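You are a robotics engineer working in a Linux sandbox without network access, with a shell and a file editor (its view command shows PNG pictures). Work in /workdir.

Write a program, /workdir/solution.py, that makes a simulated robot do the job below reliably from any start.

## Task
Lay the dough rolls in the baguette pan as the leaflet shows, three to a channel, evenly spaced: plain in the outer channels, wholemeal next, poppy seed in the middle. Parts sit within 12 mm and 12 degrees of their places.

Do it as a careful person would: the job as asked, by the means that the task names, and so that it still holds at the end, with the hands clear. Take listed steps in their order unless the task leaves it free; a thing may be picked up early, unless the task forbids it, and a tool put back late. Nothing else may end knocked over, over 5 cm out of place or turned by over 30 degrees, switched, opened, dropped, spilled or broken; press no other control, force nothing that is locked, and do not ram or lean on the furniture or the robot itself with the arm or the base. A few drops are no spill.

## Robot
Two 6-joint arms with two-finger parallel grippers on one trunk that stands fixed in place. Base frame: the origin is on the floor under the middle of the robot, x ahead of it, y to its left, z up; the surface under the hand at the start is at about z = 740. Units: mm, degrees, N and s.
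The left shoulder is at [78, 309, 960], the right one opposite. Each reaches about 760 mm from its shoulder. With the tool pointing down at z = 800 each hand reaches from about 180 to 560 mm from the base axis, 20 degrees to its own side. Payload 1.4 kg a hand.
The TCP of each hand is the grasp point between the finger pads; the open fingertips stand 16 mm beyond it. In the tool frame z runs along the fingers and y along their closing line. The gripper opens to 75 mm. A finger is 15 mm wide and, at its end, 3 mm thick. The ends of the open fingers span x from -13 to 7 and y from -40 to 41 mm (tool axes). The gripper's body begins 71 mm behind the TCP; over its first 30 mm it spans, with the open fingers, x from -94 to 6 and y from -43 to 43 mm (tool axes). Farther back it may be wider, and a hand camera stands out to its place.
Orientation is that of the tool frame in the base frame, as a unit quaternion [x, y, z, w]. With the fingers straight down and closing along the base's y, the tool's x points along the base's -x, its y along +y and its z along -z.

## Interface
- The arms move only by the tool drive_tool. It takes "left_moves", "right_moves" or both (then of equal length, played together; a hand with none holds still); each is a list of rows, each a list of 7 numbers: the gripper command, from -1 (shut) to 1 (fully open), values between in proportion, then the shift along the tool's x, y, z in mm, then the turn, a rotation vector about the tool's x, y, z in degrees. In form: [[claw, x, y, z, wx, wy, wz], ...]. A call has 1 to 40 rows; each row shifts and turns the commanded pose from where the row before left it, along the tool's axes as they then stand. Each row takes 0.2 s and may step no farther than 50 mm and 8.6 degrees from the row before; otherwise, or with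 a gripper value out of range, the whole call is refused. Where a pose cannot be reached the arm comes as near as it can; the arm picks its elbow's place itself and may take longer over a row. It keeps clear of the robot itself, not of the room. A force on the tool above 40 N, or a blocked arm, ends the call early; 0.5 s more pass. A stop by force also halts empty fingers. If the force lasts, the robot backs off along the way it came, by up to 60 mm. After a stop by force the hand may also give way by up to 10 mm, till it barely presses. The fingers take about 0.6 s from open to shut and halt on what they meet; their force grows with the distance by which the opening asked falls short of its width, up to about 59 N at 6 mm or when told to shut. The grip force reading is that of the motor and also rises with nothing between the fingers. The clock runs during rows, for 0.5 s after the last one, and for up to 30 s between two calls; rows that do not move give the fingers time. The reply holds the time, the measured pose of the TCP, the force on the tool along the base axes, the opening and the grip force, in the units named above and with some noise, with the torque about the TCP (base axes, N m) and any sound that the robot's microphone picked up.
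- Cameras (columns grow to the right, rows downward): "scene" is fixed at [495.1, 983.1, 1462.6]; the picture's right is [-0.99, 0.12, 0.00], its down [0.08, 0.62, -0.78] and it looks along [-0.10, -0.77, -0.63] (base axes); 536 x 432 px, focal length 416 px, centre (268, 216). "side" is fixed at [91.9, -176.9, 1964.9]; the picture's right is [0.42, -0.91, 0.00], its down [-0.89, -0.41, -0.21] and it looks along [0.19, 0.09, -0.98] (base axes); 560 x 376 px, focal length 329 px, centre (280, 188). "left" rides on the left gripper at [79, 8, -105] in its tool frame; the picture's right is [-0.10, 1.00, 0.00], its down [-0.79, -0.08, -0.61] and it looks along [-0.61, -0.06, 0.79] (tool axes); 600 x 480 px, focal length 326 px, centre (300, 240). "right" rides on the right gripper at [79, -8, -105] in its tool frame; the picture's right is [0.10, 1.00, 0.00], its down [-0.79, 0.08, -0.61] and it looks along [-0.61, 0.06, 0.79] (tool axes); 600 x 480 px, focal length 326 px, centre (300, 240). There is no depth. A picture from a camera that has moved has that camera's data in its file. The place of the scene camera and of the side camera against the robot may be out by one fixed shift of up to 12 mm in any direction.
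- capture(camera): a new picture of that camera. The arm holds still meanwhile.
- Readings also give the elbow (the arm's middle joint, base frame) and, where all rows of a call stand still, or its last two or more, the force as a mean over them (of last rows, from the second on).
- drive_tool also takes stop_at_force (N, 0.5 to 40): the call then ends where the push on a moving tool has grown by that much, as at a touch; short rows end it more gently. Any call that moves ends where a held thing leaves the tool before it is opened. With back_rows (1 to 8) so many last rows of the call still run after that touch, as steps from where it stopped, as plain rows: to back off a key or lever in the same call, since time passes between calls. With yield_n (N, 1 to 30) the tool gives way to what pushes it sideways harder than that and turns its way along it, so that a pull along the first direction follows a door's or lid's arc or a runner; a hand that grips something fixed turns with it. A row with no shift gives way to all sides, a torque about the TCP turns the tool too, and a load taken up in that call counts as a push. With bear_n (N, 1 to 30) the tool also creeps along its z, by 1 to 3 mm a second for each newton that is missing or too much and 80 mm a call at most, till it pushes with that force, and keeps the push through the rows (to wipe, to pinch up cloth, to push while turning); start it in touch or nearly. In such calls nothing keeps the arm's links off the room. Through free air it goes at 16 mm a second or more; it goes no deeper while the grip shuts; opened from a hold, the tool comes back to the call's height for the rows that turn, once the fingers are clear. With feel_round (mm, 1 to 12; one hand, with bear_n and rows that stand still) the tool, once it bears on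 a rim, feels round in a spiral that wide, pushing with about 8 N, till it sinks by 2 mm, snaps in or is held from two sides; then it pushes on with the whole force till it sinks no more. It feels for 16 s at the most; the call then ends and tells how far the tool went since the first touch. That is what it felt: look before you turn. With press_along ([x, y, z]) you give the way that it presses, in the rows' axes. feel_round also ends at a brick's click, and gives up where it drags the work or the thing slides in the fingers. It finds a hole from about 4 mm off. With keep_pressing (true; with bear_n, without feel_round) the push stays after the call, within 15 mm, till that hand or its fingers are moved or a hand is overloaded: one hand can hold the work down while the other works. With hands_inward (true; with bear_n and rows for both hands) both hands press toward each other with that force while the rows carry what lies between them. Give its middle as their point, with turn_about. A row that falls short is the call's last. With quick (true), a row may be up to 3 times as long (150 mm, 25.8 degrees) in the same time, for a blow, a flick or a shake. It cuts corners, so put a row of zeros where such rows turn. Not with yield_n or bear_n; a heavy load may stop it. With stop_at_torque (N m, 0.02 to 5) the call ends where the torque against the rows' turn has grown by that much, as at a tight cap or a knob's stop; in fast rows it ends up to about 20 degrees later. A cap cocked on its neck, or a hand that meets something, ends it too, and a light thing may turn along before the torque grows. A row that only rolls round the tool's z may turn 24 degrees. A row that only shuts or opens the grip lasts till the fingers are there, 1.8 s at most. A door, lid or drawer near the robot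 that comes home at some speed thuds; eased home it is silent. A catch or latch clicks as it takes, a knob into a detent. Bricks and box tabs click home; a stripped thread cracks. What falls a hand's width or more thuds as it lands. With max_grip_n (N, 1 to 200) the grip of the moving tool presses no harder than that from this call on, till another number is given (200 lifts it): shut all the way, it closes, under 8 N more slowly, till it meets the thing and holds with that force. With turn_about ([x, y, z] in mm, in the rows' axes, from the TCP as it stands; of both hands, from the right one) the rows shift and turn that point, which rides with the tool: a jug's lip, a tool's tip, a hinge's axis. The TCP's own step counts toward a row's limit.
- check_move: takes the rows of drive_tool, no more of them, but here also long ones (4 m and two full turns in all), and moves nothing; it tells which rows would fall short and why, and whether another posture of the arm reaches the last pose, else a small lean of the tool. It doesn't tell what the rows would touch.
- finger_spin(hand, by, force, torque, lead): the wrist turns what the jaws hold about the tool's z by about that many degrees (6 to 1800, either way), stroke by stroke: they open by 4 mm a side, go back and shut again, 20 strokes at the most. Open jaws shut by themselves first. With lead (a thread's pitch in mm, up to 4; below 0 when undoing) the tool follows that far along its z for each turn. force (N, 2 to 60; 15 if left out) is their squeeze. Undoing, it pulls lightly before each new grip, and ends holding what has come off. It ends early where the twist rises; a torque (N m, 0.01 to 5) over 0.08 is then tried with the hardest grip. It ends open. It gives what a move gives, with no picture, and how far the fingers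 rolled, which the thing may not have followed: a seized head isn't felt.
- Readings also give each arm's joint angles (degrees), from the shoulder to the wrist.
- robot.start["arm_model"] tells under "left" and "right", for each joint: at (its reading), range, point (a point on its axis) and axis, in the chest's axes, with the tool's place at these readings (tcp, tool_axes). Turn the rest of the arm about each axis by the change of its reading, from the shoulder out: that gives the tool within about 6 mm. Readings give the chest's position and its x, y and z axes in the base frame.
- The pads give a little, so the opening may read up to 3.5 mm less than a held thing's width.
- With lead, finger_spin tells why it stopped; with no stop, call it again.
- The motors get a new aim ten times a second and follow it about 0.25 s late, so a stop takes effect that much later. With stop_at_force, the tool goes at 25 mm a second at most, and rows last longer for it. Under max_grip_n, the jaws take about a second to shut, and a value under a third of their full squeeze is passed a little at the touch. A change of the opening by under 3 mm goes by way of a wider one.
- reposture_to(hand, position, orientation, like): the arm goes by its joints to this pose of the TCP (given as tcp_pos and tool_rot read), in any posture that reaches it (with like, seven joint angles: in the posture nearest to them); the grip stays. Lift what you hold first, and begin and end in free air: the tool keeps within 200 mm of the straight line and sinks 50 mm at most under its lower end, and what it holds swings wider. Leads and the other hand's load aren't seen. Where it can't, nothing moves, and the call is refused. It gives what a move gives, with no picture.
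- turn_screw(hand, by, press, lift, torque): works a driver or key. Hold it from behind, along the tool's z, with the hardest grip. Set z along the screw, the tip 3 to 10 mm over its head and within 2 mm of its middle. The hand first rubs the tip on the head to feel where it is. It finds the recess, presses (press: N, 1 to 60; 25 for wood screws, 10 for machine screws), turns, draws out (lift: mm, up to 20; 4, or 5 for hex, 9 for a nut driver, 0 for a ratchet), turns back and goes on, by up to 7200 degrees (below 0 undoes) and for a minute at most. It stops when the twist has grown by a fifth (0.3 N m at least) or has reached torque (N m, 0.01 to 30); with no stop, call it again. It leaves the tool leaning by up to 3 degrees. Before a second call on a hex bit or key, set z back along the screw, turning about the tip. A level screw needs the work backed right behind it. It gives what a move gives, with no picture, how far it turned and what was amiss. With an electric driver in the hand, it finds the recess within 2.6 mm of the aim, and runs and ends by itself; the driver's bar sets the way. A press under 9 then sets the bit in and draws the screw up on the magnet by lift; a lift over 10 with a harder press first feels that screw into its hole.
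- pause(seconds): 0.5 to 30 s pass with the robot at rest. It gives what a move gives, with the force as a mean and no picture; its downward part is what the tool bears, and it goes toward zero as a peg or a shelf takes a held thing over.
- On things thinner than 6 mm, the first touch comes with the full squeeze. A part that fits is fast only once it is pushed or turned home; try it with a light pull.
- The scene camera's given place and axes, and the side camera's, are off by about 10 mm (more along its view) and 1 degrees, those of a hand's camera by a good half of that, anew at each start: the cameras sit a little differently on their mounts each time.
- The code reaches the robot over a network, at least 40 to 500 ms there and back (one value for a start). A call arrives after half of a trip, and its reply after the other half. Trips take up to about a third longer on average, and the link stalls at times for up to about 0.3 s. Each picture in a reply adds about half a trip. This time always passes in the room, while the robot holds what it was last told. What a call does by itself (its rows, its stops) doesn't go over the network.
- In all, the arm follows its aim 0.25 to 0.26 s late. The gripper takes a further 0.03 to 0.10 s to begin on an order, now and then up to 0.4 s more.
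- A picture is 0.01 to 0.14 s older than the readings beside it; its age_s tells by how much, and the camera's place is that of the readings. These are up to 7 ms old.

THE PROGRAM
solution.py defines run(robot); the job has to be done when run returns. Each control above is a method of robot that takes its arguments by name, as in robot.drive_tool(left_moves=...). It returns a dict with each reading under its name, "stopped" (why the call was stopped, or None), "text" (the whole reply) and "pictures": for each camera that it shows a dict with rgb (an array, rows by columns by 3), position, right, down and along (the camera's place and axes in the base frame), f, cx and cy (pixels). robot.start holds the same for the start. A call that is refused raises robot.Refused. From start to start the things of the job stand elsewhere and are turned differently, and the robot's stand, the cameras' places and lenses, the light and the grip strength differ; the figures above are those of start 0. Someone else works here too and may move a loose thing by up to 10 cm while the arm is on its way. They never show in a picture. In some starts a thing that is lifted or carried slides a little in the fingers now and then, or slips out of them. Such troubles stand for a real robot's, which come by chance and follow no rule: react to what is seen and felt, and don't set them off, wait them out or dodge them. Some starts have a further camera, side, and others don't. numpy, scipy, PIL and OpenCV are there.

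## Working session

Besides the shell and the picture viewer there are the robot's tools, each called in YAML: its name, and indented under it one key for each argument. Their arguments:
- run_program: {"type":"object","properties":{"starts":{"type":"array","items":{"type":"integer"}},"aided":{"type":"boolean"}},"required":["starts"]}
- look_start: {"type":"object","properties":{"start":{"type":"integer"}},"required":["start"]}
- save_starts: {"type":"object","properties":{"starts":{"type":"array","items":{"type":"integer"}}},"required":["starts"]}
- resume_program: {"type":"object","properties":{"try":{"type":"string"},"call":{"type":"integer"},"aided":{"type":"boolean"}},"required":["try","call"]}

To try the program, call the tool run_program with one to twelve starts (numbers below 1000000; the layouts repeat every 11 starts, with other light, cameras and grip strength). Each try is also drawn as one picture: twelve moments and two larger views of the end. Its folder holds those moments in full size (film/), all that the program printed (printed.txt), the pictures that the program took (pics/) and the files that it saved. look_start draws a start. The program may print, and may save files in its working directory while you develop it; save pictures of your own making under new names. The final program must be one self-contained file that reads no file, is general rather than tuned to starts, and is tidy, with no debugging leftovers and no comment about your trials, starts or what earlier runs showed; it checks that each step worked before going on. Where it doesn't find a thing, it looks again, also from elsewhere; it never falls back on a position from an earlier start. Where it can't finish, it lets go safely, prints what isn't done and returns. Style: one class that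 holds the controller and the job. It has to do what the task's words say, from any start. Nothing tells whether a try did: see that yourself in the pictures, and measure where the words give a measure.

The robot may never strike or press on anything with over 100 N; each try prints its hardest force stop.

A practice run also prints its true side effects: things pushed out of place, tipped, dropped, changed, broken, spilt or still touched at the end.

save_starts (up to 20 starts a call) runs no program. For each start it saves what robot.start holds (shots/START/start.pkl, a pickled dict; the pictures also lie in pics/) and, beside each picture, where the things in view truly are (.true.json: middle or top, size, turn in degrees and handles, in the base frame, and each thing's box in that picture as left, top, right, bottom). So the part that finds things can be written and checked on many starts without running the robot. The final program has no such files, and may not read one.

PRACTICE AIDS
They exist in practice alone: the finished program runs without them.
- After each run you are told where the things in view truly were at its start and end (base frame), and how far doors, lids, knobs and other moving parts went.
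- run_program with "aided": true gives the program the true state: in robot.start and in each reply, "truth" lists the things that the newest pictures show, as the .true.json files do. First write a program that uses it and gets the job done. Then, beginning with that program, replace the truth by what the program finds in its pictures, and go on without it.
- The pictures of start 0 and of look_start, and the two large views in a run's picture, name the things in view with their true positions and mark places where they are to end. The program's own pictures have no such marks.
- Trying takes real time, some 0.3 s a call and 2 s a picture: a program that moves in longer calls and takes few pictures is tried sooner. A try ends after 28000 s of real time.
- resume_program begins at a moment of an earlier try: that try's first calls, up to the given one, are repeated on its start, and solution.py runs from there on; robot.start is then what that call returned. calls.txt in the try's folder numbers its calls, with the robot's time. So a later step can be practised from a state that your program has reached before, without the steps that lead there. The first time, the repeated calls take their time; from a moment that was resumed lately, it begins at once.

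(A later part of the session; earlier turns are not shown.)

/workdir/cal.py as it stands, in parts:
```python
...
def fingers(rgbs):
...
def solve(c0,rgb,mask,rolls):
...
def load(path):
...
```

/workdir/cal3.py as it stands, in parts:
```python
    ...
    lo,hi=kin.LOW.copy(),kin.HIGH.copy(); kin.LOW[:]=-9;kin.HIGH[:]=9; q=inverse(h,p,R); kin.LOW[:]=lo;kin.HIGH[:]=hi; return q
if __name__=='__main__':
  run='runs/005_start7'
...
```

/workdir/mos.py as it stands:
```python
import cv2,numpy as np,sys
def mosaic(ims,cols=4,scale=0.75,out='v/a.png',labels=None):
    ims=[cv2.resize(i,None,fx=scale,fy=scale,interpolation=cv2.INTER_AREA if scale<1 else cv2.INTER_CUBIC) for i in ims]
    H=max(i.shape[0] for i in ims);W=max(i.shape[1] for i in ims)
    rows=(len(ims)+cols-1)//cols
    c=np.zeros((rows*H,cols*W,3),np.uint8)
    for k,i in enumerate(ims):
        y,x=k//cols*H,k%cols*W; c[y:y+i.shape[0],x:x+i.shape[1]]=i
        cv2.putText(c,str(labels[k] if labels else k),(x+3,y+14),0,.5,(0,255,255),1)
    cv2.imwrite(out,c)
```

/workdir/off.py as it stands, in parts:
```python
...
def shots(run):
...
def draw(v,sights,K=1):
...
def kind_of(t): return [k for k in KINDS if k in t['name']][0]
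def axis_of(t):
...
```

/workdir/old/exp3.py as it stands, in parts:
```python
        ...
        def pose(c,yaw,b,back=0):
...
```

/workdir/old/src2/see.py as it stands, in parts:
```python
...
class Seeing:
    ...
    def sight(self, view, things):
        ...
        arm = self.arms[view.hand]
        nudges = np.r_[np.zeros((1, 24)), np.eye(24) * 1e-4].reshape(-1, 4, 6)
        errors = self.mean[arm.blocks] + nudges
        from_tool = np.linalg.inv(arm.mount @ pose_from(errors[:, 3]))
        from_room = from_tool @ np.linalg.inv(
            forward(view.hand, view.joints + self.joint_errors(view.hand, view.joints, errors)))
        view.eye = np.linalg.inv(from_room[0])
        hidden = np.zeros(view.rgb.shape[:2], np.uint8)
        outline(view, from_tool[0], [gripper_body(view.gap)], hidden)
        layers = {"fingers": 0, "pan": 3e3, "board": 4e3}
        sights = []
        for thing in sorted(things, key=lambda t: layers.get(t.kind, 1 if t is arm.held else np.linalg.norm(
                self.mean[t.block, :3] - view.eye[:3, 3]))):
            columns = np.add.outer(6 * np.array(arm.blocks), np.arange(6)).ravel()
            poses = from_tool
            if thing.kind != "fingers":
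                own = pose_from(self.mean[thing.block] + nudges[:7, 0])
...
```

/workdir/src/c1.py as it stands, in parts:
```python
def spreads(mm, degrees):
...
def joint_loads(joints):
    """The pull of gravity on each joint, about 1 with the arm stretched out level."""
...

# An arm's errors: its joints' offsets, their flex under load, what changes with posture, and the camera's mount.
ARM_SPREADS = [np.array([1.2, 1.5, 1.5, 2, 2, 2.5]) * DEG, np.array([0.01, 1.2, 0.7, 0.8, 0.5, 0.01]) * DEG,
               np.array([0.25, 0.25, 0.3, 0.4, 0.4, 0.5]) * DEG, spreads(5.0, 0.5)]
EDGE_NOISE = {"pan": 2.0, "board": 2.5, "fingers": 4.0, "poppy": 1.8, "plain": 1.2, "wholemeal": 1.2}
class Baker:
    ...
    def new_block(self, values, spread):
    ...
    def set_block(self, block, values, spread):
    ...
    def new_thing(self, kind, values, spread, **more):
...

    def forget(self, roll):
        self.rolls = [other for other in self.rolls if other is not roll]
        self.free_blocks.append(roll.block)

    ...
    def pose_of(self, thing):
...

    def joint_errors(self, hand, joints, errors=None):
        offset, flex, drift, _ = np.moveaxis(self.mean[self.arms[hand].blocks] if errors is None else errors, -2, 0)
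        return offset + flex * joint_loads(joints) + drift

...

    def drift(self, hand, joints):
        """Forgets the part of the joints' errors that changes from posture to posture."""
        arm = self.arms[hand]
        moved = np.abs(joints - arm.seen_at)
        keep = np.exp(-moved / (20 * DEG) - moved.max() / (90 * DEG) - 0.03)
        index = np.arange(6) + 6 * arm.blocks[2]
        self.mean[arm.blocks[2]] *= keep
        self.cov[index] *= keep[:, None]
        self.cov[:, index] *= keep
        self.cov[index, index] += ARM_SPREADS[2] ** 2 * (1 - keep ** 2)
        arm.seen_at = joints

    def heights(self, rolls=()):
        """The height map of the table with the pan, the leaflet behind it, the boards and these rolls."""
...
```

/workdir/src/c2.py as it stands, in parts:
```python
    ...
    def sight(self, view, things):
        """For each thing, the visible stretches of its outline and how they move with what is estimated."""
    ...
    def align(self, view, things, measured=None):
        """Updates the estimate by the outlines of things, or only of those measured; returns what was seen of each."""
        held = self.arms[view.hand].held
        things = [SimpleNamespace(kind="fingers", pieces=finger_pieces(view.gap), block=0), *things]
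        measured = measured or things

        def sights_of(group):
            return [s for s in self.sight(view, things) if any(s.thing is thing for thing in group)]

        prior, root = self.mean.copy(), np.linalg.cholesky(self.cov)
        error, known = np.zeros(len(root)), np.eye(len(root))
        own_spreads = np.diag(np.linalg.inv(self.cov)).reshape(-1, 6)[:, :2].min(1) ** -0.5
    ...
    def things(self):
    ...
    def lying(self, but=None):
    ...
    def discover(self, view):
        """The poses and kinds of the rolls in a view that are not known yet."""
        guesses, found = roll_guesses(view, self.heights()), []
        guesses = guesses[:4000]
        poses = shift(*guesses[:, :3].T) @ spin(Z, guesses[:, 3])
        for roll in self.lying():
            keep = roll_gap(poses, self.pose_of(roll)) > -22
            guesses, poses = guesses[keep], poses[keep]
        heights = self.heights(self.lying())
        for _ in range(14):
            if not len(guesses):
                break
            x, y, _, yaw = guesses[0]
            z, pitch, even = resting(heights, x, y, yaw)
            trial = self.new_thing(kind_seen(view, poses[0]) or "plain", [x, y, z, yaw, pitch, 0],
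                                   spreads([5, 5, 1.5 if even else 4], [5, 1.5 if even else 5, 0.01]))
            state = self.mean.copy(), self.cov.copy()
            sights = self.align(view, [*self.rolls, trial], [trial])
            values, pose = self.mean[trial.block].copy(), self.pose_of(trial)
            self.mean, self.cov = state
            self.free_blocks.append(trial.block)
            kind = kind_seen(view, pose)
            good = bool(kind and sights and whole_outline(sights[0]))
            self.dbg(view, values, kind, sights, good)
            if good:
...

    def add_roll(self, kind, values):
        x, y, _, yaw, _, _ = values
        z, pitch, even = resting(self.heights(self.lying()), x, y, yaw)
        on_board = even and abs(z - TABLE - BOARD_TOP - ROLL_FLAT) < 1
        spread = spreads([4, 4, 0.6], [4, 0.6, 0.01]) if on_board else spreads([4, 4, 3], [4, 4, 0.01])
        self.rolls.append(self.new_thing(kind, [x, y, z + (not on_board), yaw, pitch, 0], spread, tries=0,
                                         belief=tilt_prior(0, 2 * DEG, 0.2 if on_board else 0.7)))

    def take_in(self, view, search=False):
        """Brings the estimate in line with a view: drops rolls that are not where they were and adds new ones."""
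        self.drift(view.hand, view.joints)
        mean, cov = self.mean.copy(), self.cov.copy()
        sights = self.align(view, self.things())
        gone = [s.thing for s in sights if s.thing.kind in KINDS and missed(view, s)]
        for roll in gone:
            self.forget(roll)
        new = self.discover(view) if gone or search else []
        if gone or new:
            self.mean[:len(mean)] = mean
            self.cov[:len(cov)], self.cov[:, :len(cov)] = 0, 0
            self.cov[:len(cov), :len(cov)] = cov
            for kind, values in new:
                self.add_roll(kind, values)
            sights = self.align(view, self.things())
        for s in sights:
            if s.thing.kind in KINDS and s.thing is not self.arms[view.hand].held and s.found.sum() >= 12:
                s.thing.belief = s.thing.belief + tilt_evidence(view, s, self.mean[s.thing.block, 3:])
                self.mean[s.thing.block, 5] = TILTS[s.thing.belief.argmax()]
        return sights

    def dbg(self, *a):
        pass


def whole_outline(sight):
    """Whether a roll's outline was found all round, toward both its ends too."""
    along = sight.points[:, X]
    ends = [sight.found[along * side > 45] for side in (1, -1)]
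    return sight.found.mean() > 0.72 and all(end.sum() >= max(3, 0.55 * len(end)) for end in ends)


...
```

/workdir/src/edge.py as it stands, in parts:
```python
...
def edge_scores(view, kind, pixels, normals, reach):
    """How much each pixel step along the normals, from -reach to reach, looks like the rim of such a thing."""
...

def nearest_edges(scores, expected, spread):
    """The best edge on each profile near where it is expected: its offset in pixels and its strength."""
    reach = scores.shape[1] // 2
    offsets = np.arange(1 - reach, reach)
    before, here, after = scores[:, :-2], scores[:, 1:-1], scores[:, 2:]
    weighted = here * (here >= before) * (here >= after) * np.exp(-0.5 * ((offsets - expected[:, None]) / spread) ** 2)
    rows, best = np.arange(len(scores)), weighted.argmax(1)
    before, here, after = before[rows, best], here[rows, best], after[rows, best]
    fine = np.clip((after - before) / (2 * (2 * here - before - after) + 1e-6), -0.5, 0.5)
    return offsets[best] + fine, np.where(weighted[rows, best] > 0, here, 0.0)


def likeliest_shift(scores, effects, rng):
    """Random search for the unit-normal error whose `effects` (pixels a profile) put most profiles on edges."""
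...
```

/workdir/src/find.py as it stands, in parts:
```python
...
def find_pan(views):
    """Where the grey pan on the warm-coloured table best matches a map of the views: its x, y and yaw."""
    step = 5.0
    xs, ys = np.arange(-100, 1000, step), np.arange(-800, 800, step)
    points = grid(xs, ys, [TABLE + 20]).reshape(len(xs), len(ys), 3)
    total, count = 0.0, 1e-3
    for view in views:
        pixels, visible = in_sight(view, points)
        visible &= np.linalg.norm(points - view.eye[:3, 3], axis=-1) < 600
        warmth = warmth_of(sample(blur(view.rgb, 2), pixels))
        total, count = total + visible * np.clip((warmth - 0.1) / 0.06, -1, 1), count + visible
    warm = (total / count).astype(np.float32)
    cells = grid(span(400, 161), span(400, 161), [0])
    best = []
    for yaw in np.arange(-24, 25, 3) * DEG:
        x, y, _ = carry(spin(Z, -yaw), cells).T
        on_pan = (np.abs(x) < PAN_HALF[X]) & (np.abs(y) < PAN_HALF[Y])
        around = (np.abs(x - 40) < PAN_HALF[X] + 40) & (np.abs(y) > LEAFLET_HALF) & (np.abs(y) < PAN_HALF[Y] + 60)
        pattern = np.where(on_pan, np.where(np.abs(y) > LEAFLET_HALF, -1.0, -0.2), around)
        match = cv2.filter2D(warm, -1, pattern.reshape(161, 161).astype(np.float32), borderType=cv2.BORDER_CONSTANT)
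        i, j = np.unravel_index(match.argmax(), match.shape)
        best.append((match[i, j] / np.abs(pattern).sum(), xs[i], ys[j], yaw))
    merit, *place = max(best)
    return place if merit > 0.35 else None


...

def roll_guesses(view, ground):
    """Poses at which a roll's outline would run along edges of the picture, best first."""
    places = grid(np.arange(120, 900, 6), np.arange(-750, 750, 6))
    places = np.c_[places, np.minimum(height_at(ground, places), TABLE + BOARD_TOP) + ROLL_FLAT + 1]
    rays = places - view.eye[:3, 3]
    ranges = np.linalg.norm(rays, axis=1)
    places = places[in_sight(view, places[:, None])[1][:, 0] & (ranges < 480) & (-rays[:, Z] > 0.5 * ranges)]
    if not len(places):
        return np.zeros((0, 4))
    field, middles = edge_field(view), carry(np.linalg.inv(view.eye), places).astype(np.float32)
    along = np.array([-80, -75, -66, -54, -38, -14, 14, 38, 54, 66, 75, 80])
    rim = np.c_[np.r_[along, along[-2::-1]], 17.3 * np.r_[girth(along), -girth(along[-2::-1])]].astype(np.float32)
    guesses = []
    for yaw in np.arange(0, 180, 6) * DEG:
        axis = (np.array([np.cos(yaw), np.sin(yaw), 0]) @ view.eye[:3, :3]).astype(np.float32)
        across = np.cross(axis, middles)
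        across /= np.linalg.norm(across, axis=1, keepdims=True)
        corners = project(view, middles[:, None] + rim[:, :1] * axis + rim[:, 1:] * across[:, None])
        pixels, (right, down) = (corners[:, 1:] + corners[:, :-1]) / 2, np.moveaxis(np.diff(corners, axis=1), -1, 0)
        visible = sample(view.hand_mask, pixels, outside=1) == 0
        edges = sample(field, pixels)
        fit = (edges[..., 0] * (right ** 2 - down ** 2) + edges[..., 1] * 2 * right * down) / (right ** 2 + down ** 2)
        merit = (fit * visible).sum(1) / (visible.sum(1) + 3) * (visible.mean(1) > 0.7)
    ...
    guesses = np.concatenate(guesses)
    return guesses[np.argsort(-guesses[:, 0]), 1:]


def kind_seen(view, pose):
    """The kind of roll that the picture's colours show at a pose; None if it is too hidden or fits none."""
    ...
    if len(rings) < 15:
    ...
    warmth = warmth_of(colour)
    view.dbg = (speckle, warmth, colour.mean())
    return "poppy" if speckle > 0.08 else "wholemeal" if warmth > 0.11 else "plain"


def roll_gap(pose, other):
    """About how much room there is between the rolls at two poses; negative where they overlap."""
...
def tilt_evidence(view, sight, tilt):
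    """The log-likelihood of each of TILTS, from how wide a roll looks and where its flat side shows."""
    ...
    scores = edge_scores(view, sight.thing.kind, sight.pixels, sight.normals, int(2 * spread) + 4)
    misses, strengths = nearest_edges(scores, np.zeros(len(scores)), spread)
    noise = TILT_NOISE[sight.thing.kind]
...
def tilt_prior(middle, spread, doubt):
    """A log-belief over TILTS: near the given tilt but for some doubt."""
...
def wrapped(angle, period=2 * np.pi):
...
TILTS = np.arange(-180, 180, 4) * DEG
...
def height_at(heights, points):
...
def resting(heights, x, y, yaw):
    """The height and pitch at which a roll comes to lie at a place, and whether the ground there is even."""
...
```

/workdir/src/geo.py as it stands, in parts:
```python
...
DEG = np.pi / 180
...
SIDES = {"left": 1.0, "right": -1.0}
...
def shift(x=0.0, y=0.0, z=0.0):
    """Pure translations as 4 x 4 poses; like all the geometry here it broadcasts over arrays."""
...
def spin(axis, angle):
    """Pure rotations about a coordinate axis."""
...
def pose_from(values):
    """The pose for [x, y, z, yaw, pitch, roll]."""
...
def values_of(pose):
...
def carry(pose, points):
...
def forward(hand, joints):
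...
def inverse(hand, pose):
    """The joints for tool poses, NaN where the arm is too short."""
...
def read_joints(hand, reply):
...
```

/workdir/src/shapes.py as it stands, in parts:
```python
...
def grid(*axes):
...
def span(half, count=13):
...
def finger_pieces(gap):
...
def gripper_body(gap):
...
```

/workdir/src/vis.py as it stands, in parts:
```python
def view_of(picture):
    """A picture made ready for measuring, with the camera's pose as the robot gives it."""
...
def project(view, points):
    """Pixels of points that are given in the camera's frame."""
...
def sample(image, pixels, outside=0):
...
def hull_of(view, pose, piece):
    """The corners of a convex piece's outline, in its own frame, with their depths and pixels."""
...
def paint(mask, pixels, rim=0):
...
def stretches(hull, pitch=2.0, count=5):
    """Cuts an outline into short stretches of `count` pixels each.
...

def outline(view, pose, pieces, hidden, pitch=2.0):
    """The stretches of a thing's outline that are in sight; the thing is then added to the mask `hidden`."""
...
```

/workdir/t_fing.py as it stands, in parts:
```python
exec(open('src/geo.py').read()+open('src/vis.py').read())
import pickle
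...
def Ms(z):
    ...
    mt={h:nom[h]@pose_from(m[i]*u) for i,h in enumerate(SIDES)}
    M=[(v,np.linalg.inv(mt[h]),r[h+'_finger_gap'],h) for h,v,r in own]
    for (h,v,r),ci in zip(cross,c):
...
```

View /workdir/v/a.png

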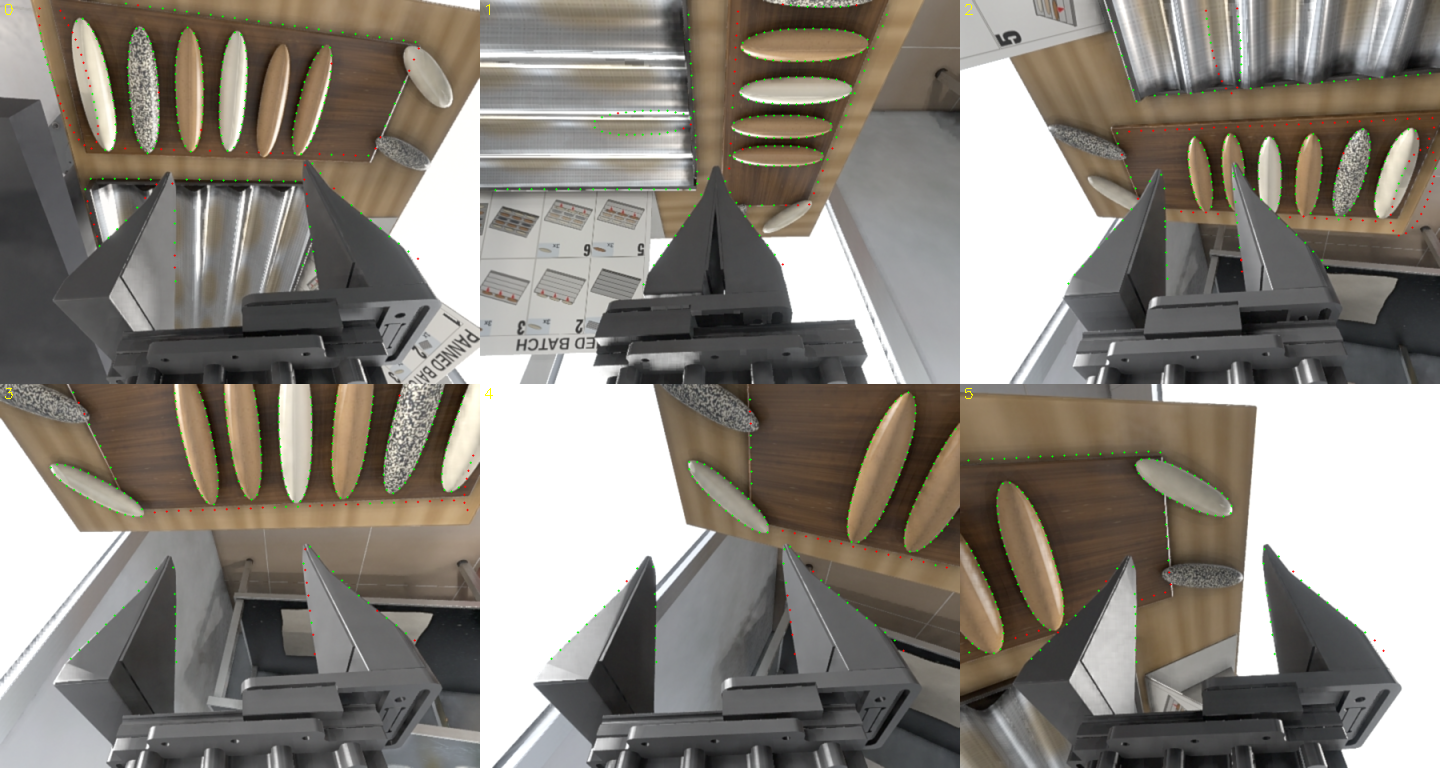

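```bash
cd /workdir; python - <<'E'
s=open('src/c2.py').read()
s=s.replace('''    def dbg(self, *a):''','''    def fit_board(self, views, side):
        """Finds the board beside one end of the pan, in all these views at once."""
        start = self.pose_of(self.pan) @ shift(*np.array(BOARD_BESIDE_PAN) * [1, side])
        board, mean = self.new_thing("board", values_of(start), spreads([1.5, 1.5, 0.1], [0.5, 0.01, 0.01])), self.mean
        for scale, reach in ((1.0, 60), (0.25, 16), (0.08, 6)):
            scores, effects = [], []
            for view in views:
                self.mean = mean.copy()
                self.mean[self.arms[view.hand].blocks] = view.errors
                for s in self.sight(view, [fingers_in(view), *self.things(), board]):
                    if s.thing is board:
                        scores.append(edge_scores(view, "board", s.pixels, s.normals, reach))
                        effects.append(s.effects[:, 6 * board.block:][:, :6])
            if scores:
                spread = spreads([25, 25, 0], [4, 0, 0]) * scale
                mean[board.block] += spread * likeliest_shift(np.concatenate(scores), np.concatenate(effects) * spread,
                                                              self.rng)
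        self.mean = mean
        return board

    def map_table(self, views):
        """Builds the whole picture of the table anew from views of both hands; False if the pan is not in them."""
        place = find_pan(views)
        if place is None:
            return False
        for thing in filter(None, self.things()):
            self.forget(thing)
        x, y, yaw = place
        self.boards, self.pan = [], self.new_thing("pan", [x, y, TABLE, yaw, 0, 0], spreads([15, 10, 0.1], [2, 0.01, 0.01]))
        loose = self.cov.copy()
        for view in views:
            self.take_in(view, search=True)
        self.boards = [self.fit_board([v for v in views if v.hand == hand], side) for hand, side in SIDES.items()]
        self.cov[:len(loose), :len(loose)] += loose * 0.1
        for roll in self.rolls:
            self.lay(roll)
        for view in views:
            self.take_in(view, search=len(self.rolls) < len(RECIPE) * len(PLACES_ALONG))
        return True

    def dbg(self, *a):''')
s=s.replace('''        things = [SimpleNamespace(kind="fingers", pieces=finger_pieces(view.gap), block=0), *things]''','''        things = [fingers_in(view), *things]''')
s=s.replace('''def whole_outline(''','''def fingers_in(view):
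    return SimpleNamespace(kind="fingers", pieces=finger_pieces(view.gap), block=0)


def whole_outline(''')
a=s.index('    def add_roll'); b=s.index('    def take_in')
s=s[:a]+'''    def lay(self, roll, belief=None):
        """Takes a roll to rest on what is under it, near where it is thought to be."""
        x, y, _, yaw, _, _ = self.mean[roll.block]
        z, pitch, even = resting(self.heights(self.lying(but=roll)), x, y, yaw)
        on_board = even and abs(z - TABLE - BOARD_TOP - ROLL_FLAT) < 1
        spread = spreads([4, 4, 0.6], [4, 0.6, 0.01]) if on_board else spreads([4, 4, 3], [4, 4, 0.01])
        if not self.boards:
            z, spread = TABLE + BOARD_TOP + ROLL_FLAT - 2, spreads([4, 4, 4], [4, 4, 0.01])
        roll.belief = tilt_prior(0, 2 * DEG, 0.2 if on_board else 0.7) if belief is None else belief
        self.set_block(roll.block, [x, y, z + (not on_board), yaw, pitch, TILTS[roll.belief.argmax()]], spread)

'''+s[b:]
s=s.replace('''                self.add_roll(kind, values)
''','''                self.rolls.append(self.new_thing(kind, values, np.ones(6), tries=0))
                self.lay(self.rolls[-1])
''')
s=s.replace('''                self.mean[s.thing.block, 5] = TILTS[s.thing.belief.argmax()]
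''','''                self.mean[s.thing.block, 5] = TILTS[s.thing.belief.argmax()]
        view.errors = self.mean[self.arms[view.hand].blocks]
''')
s=s.replace('''        places = ''','''        places = ''')
s=s.replace('''            z, pitch, even = resting(heights, x, y, yaw)
''','''            z, pitch, even = resting(heights, x, y, yaw)
            if not self.boards:
                z, pitch, even = max(z, TABLE + BOARD_TOP + ROLL_FLAT - 2), 0, False
''').replace("guesses, found = roll_guesses(view, self.heights()), []","guesses, found = roll_guesses(view), []")
open('src/c2.py','w').write(s)
s=open('src/find.py').read()
s=s.replace("def roll_guesses(view, ground):","def roll_guesses(view):").replace('''np.arange(-750, 750, 6))
    places = np.c_[places, np.minimum(height_at(ground, places), TABLE + BOARD_TOP) + ROLL_FLAT + 1]
''','''np.arange(-750, 750, 6), [TABLE + 21])
''')
s=s.replace("view.dbg = (speckle, warmth, colour.mean())","view.dbg = (speckle, warmth, np.median(light.std(1))/light.mean(), light.mean(1).std()/light.mean())")
open('src/find.py','w').write(s)
E
cat > t_e.py <<'E'
exec(open('off.py').read())
def report(B,T,full=False):
    pan=[t for t in T if 'pan' in t['name']][0]; off=B.mean[B.pan.block,:2]-pan['centre'][:2]
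    TR=[t for t in T if 'roll' in t['name']]; used=set(); errs=[]; out=[]
    F=shift(*pan['centre'][:2],740)@np.linalg.inv(B.pose_of(B.pan))
    for r in B.rolls:
        m=values_of(F@B.pose_of(r)); d=[np.linalg.norm(axis_of(t)-m[:3]) for t in TR]; i=int(np.argmin(d)); t=TR[i]
        p=np.exp(r.belief-r.belief.max()); p/=p.sum(); conf=p[np.abs(wrapped(TILTS-m[5]))<11*DEG].sum()
        e=m[:3]-axis_of(t)
        if d[i]>25 or kind_of(t)!=r.kind or i in used: out.append(f'FALSE {r.kind[:2]}{m[:3].round()}'); continue
        errs.append(e); used.add(i)
        if t['tilt']>20 or abs(m[5])>5*DEG: out.append(f"{r.kind[:2]} {t['tilt']}>{m[5]/DEG:.0f}({conf:.1f})")
    out+=[f"MISS {kind_of(t)[:2]}{t['centre'][:2]}" for i,t in enumerate(TR) if i not in used]
    print('pan',off,round(B.mean[B.pan.block,3]/DEG,1),'err',np.median(errs,0),np.abs(errs).max(0),*[(B.mean[b.block]-B.mean[B.pan.block])[:2].round() for b in B.boards],'; '.join(out))
if __name__=='__main__':
  stats=[]
  for a in sys.argv[1:]:
    B,V=shots(f'runs/014_start{a}'); T=B.robot.start['truth']
    k=[i for i,v in enumerate(V) if v.hand=='right'][0]; V=V[:9]+V[k:k+9]
    def dbg(view,values,kind,sights,good):
        if sights and kind:
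            d=min(np.linalg.norm(axis_of(t)[:2]-values[:2]) for t in T if 'roll' in t['name']); s=sights[0]
            stats.append((d<22,good,KINDS.index(kind),s.found.mean(),np.median(np.abs(s.misses)),np.median(s.strengths),*view.dbg,len(s.found)))
    B.dbg=dbg; t0=time.time(); B.map_table(V)
    print(a,round(time.time()-t0),end=' '); report(B,T)
  pickle.dump(stats,open(f'stats{sys.argv[1]}.pkl','wb'))
E
python t_e.py 0 1 2 3 5 > o1.txt 2>&1 & python t_e.py 6 8 9 10 > o2.txt 2>&1; wait; cat o1.txt o2.txt
cat > t_s.py <<'E'
import pickle,numpy as np
np.set_printoptions(precision=2,suppress=True,linewidth=150)
S=np.array(pickle.load(open('stats0.pkl','rb'))+pickle.load(open('stats6.pkl','rb')),float)
for k in range(3):
  for t in (1,0):
    for g in (1,0):
        m=(S[:,2]==k)&(S[:,0]==t)&(S[:,1]==g)
        if m.sum() and (t or g): print('kind',k,'true',t,'good',g,m.sum(),*np.percentile(S[m][:,[3,4,5,8,9]],[5,50,95],axis=0).T)
E
python t_s.py
```

```text
0 47 pan [6.4 5.2] 0.4 err [-0.3  0.5 -0. ] [3.  9.  1.6] [ 63. 439.] [  61. -437.] wh 31>-0(0.7); FALSE wh[ 661. -401.  803.]
1 50 pan [-12.1  -6.5] -0.9 err [-0.5  1.1 -0. ] [12.1  3.7  0.7] [ 60. 453.] [  44. -440.] pl 31>-0(0.6); MISS po[753.0, 596.0]; MISS po[449.0, -352.0]; MISS wh[726.0, -346.0]
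2 54 pan [ 6.5 -3.7] -0.4 err [ 1.1 -0.   0. ] [1.6 0.9 0.5] [ 98. 456.] [  34. -463.] MISS po[739.0, 366.0]
3 48 pan [2.7 3. ] -0.0 err [0.5 0.5 0. ] [9.4 3.1 0.9] [ 45. 463.] [  69. -451.] wh 1>20(0.3); wh 3>40(0.9); MISS pl[159.0, 507.0]; MISS wh[666.0, 326.0]
5 32 pan [5.1 1.2] -0.0 err [-0.4  0.4 -0. ] [1.8 1.7 1.6] [ 51. 444.] [  59. -435.] wh 31>44(0.8)
6 54 pan [9.8 1.7] -0.2 err [-8.   0.5 -0. ] [24.4  3.4  0.6] [ 86. 461.] [  57. -410.] FALSE wh[ 539. -471.  765.]; MISS pl[441.0, 413.0]; MISS po[756.0, 384.0]; MISS wh[200.0, -530.0]; MISS wh[709.0, -418.0]; MISS wh[568.0, -471.0]
8 40 pan [ 5.6 -0.1] -0.3 err [ 0.5  0.4 -0. ] [11.1  5.9  1.1] [ 61. 433.] [  30. -462.] FALSE wh[ 269. -369.  797.]; wh 31>0(0.5); MISS wh[275.0, -364.0]
9 51 pan [ 5.4 -5.8] -0.7 err [-7.7  0.2 -0. ] [10.4  2.6  4.7] [ 37. 441.] [  58. -434.] FALSE pl[180. 425. 766.]; MISS po[716.0, 366.0]; MISS po[401.0, -434.0]
10 34 pan [ 2.5 -1.5] 0.3 err [-0.1  0.1  0.1] [18.   1.6 10.1] [ 71. 423.] [  66. -437.] wh 1>-160(0.6); po 143>-0(0.2); FALSE pl[228. 418. 783.]; FALSE wh[733. 446. 767.]; MISS wh[767.0, 439.0]; MISS po[763.0, 244.0]
kind 0 true 1 good 1 64 [0.96 1.   1.  ] [0.06 0.12 0.29] [1.73 2.11 2.38] [0.01 0.04 0.17] [0.01 0.03 0.08]
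kind 0 true 1 good 0 52 [0.07 0.28 1.  ] [0.11 1.66 3.98] [0.19 0.55 2.43] [0.01 0.1  0.47] [0.01 0.2  0.59]
kind 0 true 0 good 1 9 [1. 1. 1.] [0.08 0.2  0.39] [1.72 2.07 2.37] [0.01 0.03 0.12] [0.01 0.02 0.05]
kind 1 true 1 good 1 68 [0.87 0.97 1.  ] [0.06 0.16 0.44] [1.37 2.19 2.4 ] [0.02 0.04 0.19] [0.02 0.03 0.09]
kind 1 true 1 good 0 178 [0.14 0.38 0.85] [0.26 1.48 3.53] [0.14 1.02 2.2 ] [0.02 0.11 0.63] [0.03 0.15 0.54]
kind 1 true 0 good 1 10 [0.79 0.93 1.  ] [0.1  0.29 0.85] [1.35 1.91 2.33] [0.02 0.09 0.17] [0.02 0.03 0.1 ]
kind 2 true 1 good 1 19 [0.74 0.91 0.97] [0.23 0.43 0.64] [0.76 0.96 1.21] [0.14 0.19 0.27] [0.08 0.11 0.14]
kind 2 true 1 good 0 76 [0.11 0.42 0.82] [0.3  1.33 4.14] [0.13 0.73 1.1 ] [0.11 0.18 0.35] [0.08 0.12 0.52]
kind 2 true 0 good 1 1 [0.87 0.87 0.87] [0.28 0.28 0.28] [1.01 1.01 1.01] [0.2 0.2 0.2] [0.11 0.11 0.11]
```

```bash
cd /workdir; cat > t_c2.py <<'E'
exec(open('off.py').read())
B,V=shots('runs/014_start'+sys.argv[1]); T=B.robot.start['truth']; pan=[t for t in T if 'pan' in t['name']][0]
k=[i for i,v in enumerate(V) if v.hand=='right'][0]; V=V[:9]+V[k:k+9]
ims=[]; f=B.take_in
def take(v,search):
    s=f(v,search); ims.append(draw(v,s)); return s
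B.take_in=take; B.map_table(V)
mosaic([ims[int(i)] for i in sys.argv[2].split(',')],cols=4,scale=.62,labels=sys.argv[2].split(','))
E
python t_c2.py 6 0,1,2,3,4,5,6,7,9,10,11,12
```

```text
(no output)
```

View /workdir/v/a.png

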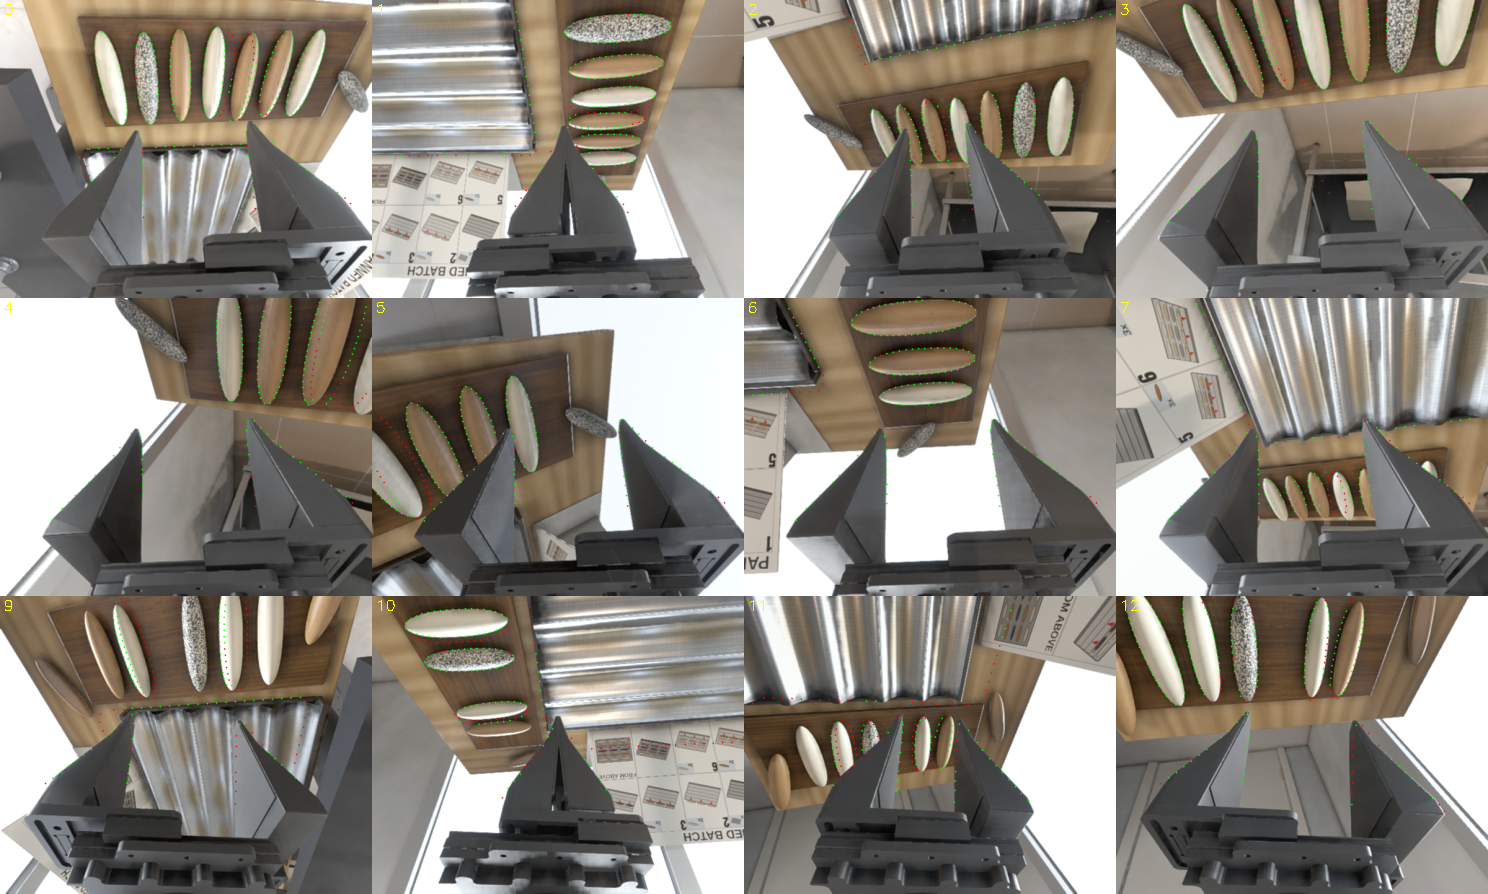

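```bash
cd /workdir; cat > src/c2.py <<'E'

    # ---- Measuring outlines in a hand camera's picture.

    def view_from(self, hand, picture):
        arm, view = self.arms[hand], view_of(picture)
        view.hand, view.joints, view.gap = hand, read_joints(hand, self.reply), self.reply[hand + "_finger_gap"]
        view.blocks, view.measured = list(arm.blocks), []
        view.fingers = SimpleNamespace(kind="fingers", pieces=finger_pieces(view.gap), block=0)
        view.hand_mask = np.zeros(view.rgb.shape[:2], np.uint8)
        outline(view, np.linalg.inv(arm.mount), [gripper_body(view.gap), *view.fingers.pieces], view.hand_mask)
        grey = np.median(view.rgb[view.hand_mask > 0], axis=0) + 15
        view.rgb *= np.clip(grey.mean() / grey, 0.88, 1.12)
        view.hand_mask = cv2.dilate(view.hand_mask, np.ones((15, 15)))
        return view

    def things(self):
        return [thing for thing in (self.pan, *self.boards, *self.rolls) if thing]

    def lying(self, but=None):
        return without(self.rolls, [but] + [arm.held for arm in self.arms.values()])

    def sight(self, view, wanted):
        """For the things wanted, the visible stretches of their outlines and how they move with the estimate."""
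        arm = self.arms[view.hand]
        nudges = np.r_[np.zeros((1, 24)), np.eye(24) * 1e-4].reshape(-1, 4, 6)
        errors = self.mean[view.blocks] + nudges
        from_tool = np.linalg.inv(arm.mount @ pose_from(errors[:, 3]))
        from_room = from_tool @ np.linalg.inv(forward(view.hand, view.joints + joint_errors(view.joints, errors)))
        view.eye = np.linalg.inv(from_room[0])
        hidden = np.zeros(view.rgb.shape[:2], np.uint8)
        outline(view, from_tool[0], [gripper_body(view.gap)], hidden)
        layers = {"fingers": 0, "platform": 2e3, "pan": 3e3, "board": 4e3}
        platform = SimpleNamespace(kind="platform", block=0)

        def distance(thing):
            return layers.get(thing.kind, 1 if thing is arm.held else
                              np.linalg.norm(self.mean[thing.block, :3] - view.eye[:3, 3]))

        things = sorted([view.fingers, platform, *without(self.things(), wanted), *without(wanted, [view.fingers])],
                        key=distance)
        sights, last = [], max(map(distance, wanted))
        for thing in things:
            if distance(thing) > last or thing.kind in KINDS and distance(thing) > 650:
                continue
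            if thing is platform:
                cover(view, from_room[0], [grid(PLATFORM[:, X], span(PLATFORM[1, Y]), PLATFORM[:, Z])], hidden)
                continue
            columns, poses = np.add.outer(6 * np.array(view.blocks), np.arange(6)).ravel(), from_tool
            if thing is not view.fingers:
                own = pose_from(self.mean[thing.block] + nudges[:7, 0])
                frames = from_tool if thing is arm.held else from_room
                poses = np.r_[frames @ own[0], frames[0] @ own[1:]]
                columns = np.r_[columns, 6 * thing.block + np.arange(6)]
            if without([thing], wanted):
                cover(view, poses[0], thing.pieces, hidden)
                continue
            points, pixels, normals = outline(view, poses[0], thing.pieces, hidden, 2.0 + (thing.kind in layers))
            seen = carry(poses, points)
            near = np.linalg.norm(seen[0], axis=1) < (700 if thing.kind in layers else 560)
            if near.sum() < 4:
                continue
            across = (project(view, seen[:, near]) * normals[near, 2]).sum(-1)
            effects = np.zeros((near.sum(), self.mean.size))
            effects[:, columns] = (across[1:] - across[0]).T / 1e-4
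            sights.append(SimpleNamespace(thing=thing, points=points[near], pixels=pixels[near], normals=normals[near],
                                          effects=effects, range=np.linalg.norm(poses[0, :3, 3])))
        return sights

    def align(self, view, things, searches=()):
        """Updates the estimate by the outlines of things, after a wide search for each group in `searches`."""
        prior, root = self.mean.copy(), np.linalg.cholesky(self.cov)
        error, known = np.zeros(len(root)), np.eye(len(root))
        for group in searches:
            sights = self.sight(view, group) if group else []
            if not sights:
                continue
            doubt = np.linalg.inv(np.linalg.cholesky(known)).T
            effects = np.concatenate([s.effects for s in sights]) @ root
            reach = int(np.clip(3.5 * np.sqrt(((effects @ doubt) ** 2).sum(1).mean()), 6, 70))
            scores = np.concatenate([edge_scores(view, s.thing.kind, s.pixels, s.normals, reach) for s in sights])
            error += doubt @ likeliest_shift(scores, effects @ doubt, self.rng)
            known += effects.T @ effects / len(effects) / 2.0 ** 2
            self.mean = prior + (root @ error).reshape(-1, 6)
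        for spread in (5.0, 3.5, 2.5, 2.0, 1.5):
            sights = self.sight(view, things) if things else []
            if not sights:
                self.mean = prior
                return []
            for s in sights:
                scores = edge_scores(view, s.thing.kind, s.pixels, s.normals, int(2 * spread) + 4)
                s.misses, s.strengths = nearest_edges(scores, spread)
            effects = np.concatenate([s.effects for s in sights]) @ root
            misses = np.concatenate([s.misses for s in sights])
            trust = np.concatenate([np.clip(s.strengths - 0.3, 0, 1) / EDGE_NOISE[s.thing.kind] ** 2 for s in sights])
            aims, left = misses + effects @ error, misses
            for _ in range(3):
                weights = trust / (1 + (left / (spread / 2)) ** 2) ** 2
                known = np.eye(len(root)) + effects.T @ (effects * weights[:, None])
                error = np.linalg.solve(known, effects.T @ (weights * aims))
                left = aims - effects @ error
            self.mean = prior + (root @ error).reshape(-1, 6)
        self.cov = root @ np.linalg.solve(known, root.T)
        self.cov = (self.cov + self.cov.T) / 2
        for s, part in zip(sights, np.split(left, np.cumsum([len(s.misses) for s in sights]))):
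            s.misses = part
            s.found = (np.abs(part) < max(1.5, 300 / s.range)) & (s.strengths > 0.45)
        return sights

    def measure(self, view):
        """Aligns all that a view has not been used for yet, and drops the rolls that are not where they were."""
        things = without([view.fingers, *self.things()], view.measured)
        alone = [thing for thing in things if thing is view.fingers or thing is self.arms[view.hand].held]
        searches = [] if view.measured else [[thing] for thing in alone] + [without(things, alone)]
        sights = self.align(view, things, searches)
        view.measured += things
        for s in sights:
            if s.thing.kind in KINDS and missed(s):
                self.forget(s.thing)
        return sights

    def discover(self, view):
        """Adds the rolls that a view shows and that are not known yet."""
        guesses = roll_guesses(view)[:5000]
        for roll in self.lying():
            guesses = guesses[roll_gap(guesses, self.pose_of(roll)) > -20]
        for _ in range(12):
            if not len(guesses):
                break
            guess, kind = guesses[0], kind_seen(view, guesses[0])
            guesses = guesses[np.abs(guesses - guess)[:, :2].dot([60, 0, 0, 1]).max(1) > 9]
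            if kind is None:
                continue
            roll = self.new_thing(kind, values_of(guess), spreads([50, 50, 5], [20, 3, 0.01]), tries=0, belief=None)
            state = self.mean.copy(), self.cov.copy()
            sights = self.align(view, [roll])
            good = bool(sights and whole_outline(sights[0]) and kind_seen(view, self.pose_of(roll)) == kind and all(
                    roll_gap(self.pose_of(roll), self.pose_of(other)) > -20 for other in self.lying()))
            self.dbg(view, self.mean[roll.block], kind, sights, good)
            if good:
                self.rolls.append(roll)
                view.measured.append(roll)
                guesses = guesses[roll_gap(guesses, self.pose_of(roll)) > -20]
            else:
                self.mean, self.cov = state
                self.forget(roll)

    def judge_tilts(self, view):
        """Lets new rolls rest on what is under them, and weighs how each roll in a view is turned about its axis."""
        for roll in self.lying():
            if roll.belief is None:
                x, y, _, yaw, _, _ = self.mean[roll.block]
                z, pitch, even = resting(self.heights(self.lying(but=roll)), x, y, yaw)
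                on_board = even and abs(z - TABLE - BOARD_TOP - ROLL_FLAT) < 1
                roll.belief = tilt_prior(0, 2 * DEG, 0.1 if on_board else 0.7)
                self.constrain(roll, [Z, 4], [z + (not on_board), pitch], [0.6, 0.6 * DEG] if on_board else [3, 4 * DEG])
        for s in self.sight(view, self.lying()) if self.lying() else []:
            if len(s.points) >= 15 and s.range < 450:
                s.thing.belief = s.thing.belief + tilt_evidence(view, s, self.mean[s.thing.block, 3:])
                self.mean[s.thing.block, 5] = TILTS[s.thing.belief.argmax()]

    def find_outline(self, views, kind, start):
        """Finds the pan or a board near a pose, in all these views at once."""
        thing = self.new_thing(kind, values_of(start), spreads([50, 50, 0.1], [10, 0.01, 0.01]))
        for scale, reach in ((1.0, 70), (0.25, 18), (0.08, 6)):
            sights = [(view, s) for view in views for s in self.sight(view, [thing])]
            if sights:
                spread = spreads([25, 25, 0], [3, 0, 0]) * scale
                scores = np.concatenate([edge_scores(view, kind, s.pixels, s.normals, reach) for view, s in sights])
                effects = np.concatenate([s.effects[:, 6 * thing.block:][:, :6] for _, s in sights])
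                self.mean[thing.block] += spread * likeliest_shift(scores, effects * spread, self.rng)
        return thing

    def map_table(self, views):
        """Builds the picture of the table anew from views of both hands; False if they do not show the pan."""
        place = find_pan(views)
        if place is None:
            return False
        for thing in self.things():
            self.forget(thing)
        self.pan, self.boards, pans = None, [], []
        for view in views:
            view.blocks[2] = self.new_block(np.zeros(6), ARM_SPREADS[2])
        for hand, side in SIDES.items():
            own, self.pan = [view for view in views if view.hand == hand], None
            for view in own:
                self.measure(view)
                self.discover(view)
            self.pan = self.find_outline(own, "pan", place)
            beside = shift(*np.array(BOARD_BESIDE_PAN) * [1, side])
            self.boards.append(self.find_outline(own, "board", self.pose_of(self.pan) @ beside))
            for view in own:
                self.measure(view)
            pans.append(self.pan)
        self.constrain(self.pan, [X, Y, 3], np.zeros(3), [0.3, 0.3, 0.03 * DEG], pans[0])
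        self.forget(pans[0])
        for view in views:
            self.judge_tilts(view)
            self.free_blocks.append(view.blocks[2])
        return True

    def dbg(self, *a):
        pass


def without(things, others):
    return [thing for thing in things if not any(thing is other for other in others)]


def whole_outline(sight):
    """Whether a roll's outline was found all round, toward both its ends too."""
    along = sight.points[:, X]
    ends = [sight.found[along * side > 45] for side in (1, -1)]
    return sight.found.mean() > 0.72 and all(end.sum() >= max(3, 0.55 * len(end)) for end in ends)


def missed(sight):
    """Whether a roll that should be in plain sight is not there."""
    return len(sight.found) > 20 and sight.range < 450 and sight.found.mean() < 0.4
E
python - <<'E'
s=open('src/c1.py').read()
a=s.index('    def joint_errors'); b=s.index('    def drift')
s=s[:a]+'''    def constrain(self, thing, entries, values, spread, base=None):
        """Takes in that some entries of a thing's pose, less those of a base thing, have these values."""
        rows = np.eye(len(self.cov))[6 * thing.block + np.array(entries)]
        if base:
            rows -= np.eye(len(self.cov))[6 * base.block + np.array(entries)]
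        gain = self.cov @ rows.T @ np.linalg.inv(rows @ self.cov @ rows.T + np.diag(np.square(spread)))
        self.mean = self.mean + (gain @ (values - rows @ self.mean.ravel())).reshape(-1, 6)
        self.cov = self.cov - gain @ rows @ self.cov

    def tool(self, hand, joints=None):
        """Where the tool truly is, now or at other readings of the joints."""
        joints = read_joints(hand, self.reply) if joints is None else joints
        return forward(hand, joints + joint_errors(joints, self.mean[self.arms[hand].blocks]))

    def joints_for(self, hand, pose):
        """What the joints have to read for the tool to be truly at a pose."""
        joints, errors = inverse(hand, pose), self.mean[self.arms[hand].blocks]
        return joints - joint_errors(joints - joint_errors(joints, errors), errors)

'''+s[b:]
s=s.replace('''# An arm's errors''','''def joint_errors(joints, errors):
    offset, flex, drift, _ = np.moveaxis(errors, -2, 0)
    return offset + flex * joint_loads(joints) + drift


# An arm's errors''')
s=s.replace('''    def forget(self, roll):
        self.rolls = [other for other in self.rolls if other is not roll]
        self.free_blocks.append(roll.block)''','''    def forget(self, thing):
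        self.rolls = without(self.rolls, [thing])
        self.free_blocks.append(thing.block)''')
open('src/c1.py','w').write(s)
s=open('src/edge.py').read()
s=s.replace("def nearest_edges(scores, expected, spread)","def nearest_edges(scores, spread)").replace("((offsets - expected[:, None]) / spread)","(offsets / spread)").replace("near where it is expected","near its middle")
open('src/edge.py','w').write(s)
s=open('src/find.py').read()
s=s.replace("nearest_edges(scores, np.zeros(len(scores)), spread)","nearest_edges(scores, spread)")
s=s.replace('''    merit, *place = max(best)
    return place if merit > 0.35 else None''','''    merit, x, y, yaw = max(best)
    return shift(x, y, TABLE) @ spin(Z, yaw) if merit > 0.35 else None''').replace("the views: its x, y and yaw.","the views; None if nowhere.")
s=s.replace("return np.zeros((0, 4))","return np.zeros((0, 4, 4))").replace("    return guesses[np.argsort(-guesses[:, 0]), 1:]","    _, x, y, z, yaw = guesses[np.argsort(-guesses[:, 0])].T\n    return shift(x, y, z) @ spin(Z, yaw)")
open('src/find.py','w').write(s)
s=open('src/vis.py').read()
a=s.index('def outline(')
s=s[:a]+'''def cover(view, pose, pieces, hidden, rim=3):
    """Adds a thing to the mask of what is hidden; returns its pieces' outlines."""
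    hulls = [hull for hull in (hull_of(view, pose, piece) for piece in pieces) if hull is not None]
    for hull in hulls:
        paint(hidden, hull[2], rim)
    return hulls


def outline(view, pose, pieces, hidden, pitch=2.0):
    """The stretches of a thing's outline that are in sight; the thing is then added to the mask."""
    hulls = cover(view, pose, pieces, hidden, rim=0)
    if not hulls:
        return np.zeros((0, 3)), np.zeros((0, 5, 2)), np.zeros((0, 5, 2))
    points, pixels, normals = (np.concatenate(parts) for parts in zip(*(stretches(hull, pitch) for hull in hulls)))
    free = sample(hidden, np.round(pixels + 2 * normals), outside=1).max(1) == 0
    free &= np.all((pixels > 3) & (pixels < np.array(hidden.shape[::-1]) - 4), axis=(1, 2))
    for hull in hulls:
        paint(hidden, hull[2], rim=3)
    return points[free], pixels[free], normals[free]
'''
open('src/vis.py','w').write(s)
s=open('src/c2.py').read()
s=s.replace("        outline(view, np.linalg.inv(arm.mount), [gripper","        cover(view, np.linalg.inv(arm.mount), [gripper").replace("        outline(view, from_tool[0], [gripper","        cover(view, from_tool[0], [gripper")
open('src/c2.py','w').write(s)
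E
python t_e.py 0 1 2 3 5 > o1.txt 2>&1 & python t_e.py 6 8 9 10 > o2.txt 2>&1; wait; cat o1.txt o2.txt; python t_s.py
```

```text
0 18 pan [-2.9  2.4] 0.5 err [-0.2  0.  -0.3] [3.7 1.  2.3] [ 58. 429.] [  48. -430.] FALSE wh[494. 486. 766.]; MISS wh[727.0, 319.0]
1 16 pan [-4.7  8.8] 1.0 err [-0.5  0.5 -0.1] [2.6 2.  0.9] [ 40. 456.] [  53. -439.] pl 31>0(0.4); MISS po[753.0, 596.0]; MISS po[449.0, -352.0]; MISS wh[726.0, -346.0]
2 17 pan [-1.4  1.4] 0.2 err [ 1.9  0.2 -0.2] [2.8 1.6 1.8] [ 73. 460.] [  36. -466.] MISS po[739.0, 366.0]
3 16 pan [-4.9  3. ] 0.7 err [ 2.2  1.1 -0.1] [3.7 8.7 3.3] [ 33. 463.] [  74. -441.] wh 1>28(0.5); wh 31>0(0.4); MISS pl[159.0, 507.0]; MISS wh[675.0, -294.0]
5 18 pan [1.8 2.4] 0.4 err [-1.   0.  -0.2] [13.3  3.4 11.4] [ 38. 442.] [  63. -436.] wh 31>60(0.8); FALSE wh[ 358. -324.  755.]; MISS wh[192.0, -441.0]
6 17 pan [8.  9.8] 1.9 err [ 0.6  0.  -0.2] [4.1 2.7 2.8] [ 74. 466.] [  57. -412.] wh 143>-136(1.0); MISS po[756.0, 384.0]; MISS wh[200.0, -530.0]
8 17 pan [ 3.6 -1.9] -0.7 err [ 1.8  0.6 -0.2] [8.9 2.8 6.1] [ 55. 434.] [  44. -471.] wh 31>-0(0.5); FALSE pl[432. -88. 761.]
9 16 pan [-11.2  -7.3] -2.0 err [ 2.5  1.5 -0.4] [9.1 6.2 3.3] [ 50. 442.] [  42. -429.] wh 1>-144(0.4); MISS wh[450.0, 436.0]; MISS po[716.0, 366.0]; MISS po[401.0, -434.0]
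10 17 pan [-4.3 -3.5] -0.5 err [ 1.6 -0.3 -0.1] [14.6 11.7  6.7] [ 42. 424.] [  47. -439.] wh 31>72(0.5); wh 1>-92(0.5); po 143>-0(0.4); MISS po[763.0, 244.0]
kind 0 true 1 good 1 52 [0.96 1.   1.  ] [0.06 0.1  0.2 ] [1.68 2.12 2.39] [0.01 0.04 0.14] [0.01 0.03 0.08]
kind 0 true 1 good 0 53 [0.11 0.62 1.  ] [0.1  0.62 1.76] [0.27 1.71 2.36] [0.03 0.08 0.59] [0.02 0.09 0.26]
kind 0 true 0 good 1 3 [0.77 0.83 0.98] [0.24 0.73 0.98] [0.97 1.34 2.06] [0.03 0.11 0.13] [0.03 0.09 0.18]
kind 1 true 1 good 1 51 [0.84 0.97 1.  ] [0.07 0.13 0.43] [1.32 2.11 2.37] [0.02 0.05 0.17] [0.02 0.04 0.08]
kind 1 true 1 good 0 144 [0.32 0.6  1.  ] [0.17 0.84 2.14] [0.6  1.37 2.37] [0.03 0.11 0.54] [0.03 0.1  0.4 ]
kind 1 true 0 good 1 3 [0.75 0.83 0.98] [0.45 0.66 0.71] [1.02 1.17 1.44] [0.04 0.07 0.16] [0.05 0.06 0.06]
kind 2 true 1 good 1 20 [0.79 0.89 1.  ] [0.23 0.36 0.61] [0.75 0.98 1.21] [0.14 0.19 0.27] [0.08 0.11 0.13]
kind 2 true 1 good 0 94 [0.16 0.58 0.81] [0.22 0.72 2.86] [0.21 0.72 1.  ] [0.1  0.16 0.44] [0.07 0.12 0.51]
```

```bash
cd /workdir; cat >> off.py <<'E'
def show(B,v,K=1):
    S=B.sight(v,[v.fingers,*B.things()])
    for s in S:
        m,st=nearest_edges(edge_scores(v,s.thing.kind,s.pixels,s.normals,7),1.5); s.found=(np.abs(m)<1.5)&(st>.45)
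    return draw(v,S,K)
E
cat > t_c2.py <<'E'
exec(open('off.py').read())
B,V=shots('runs/014_start'+sys.argv[1]); T=B.robot.start['truth']; pan=[t for t in T if 'pan' in t['name']][0]
k=[i for i,v in enumerate(V) if v.hand=='right'][0]; V=V[:9]+V[k:k+9]
B.map_table(V)
mosaic([show(B,V[int(i)]) for i in sys.argv[2].split(',')],cols=4,scale=.62,labels=sys.argv[2].split(','))
E
python t_c2.py 9 0,1,2,3,5,6,9,10,11,12,14,16
```

```text
(no output)
```

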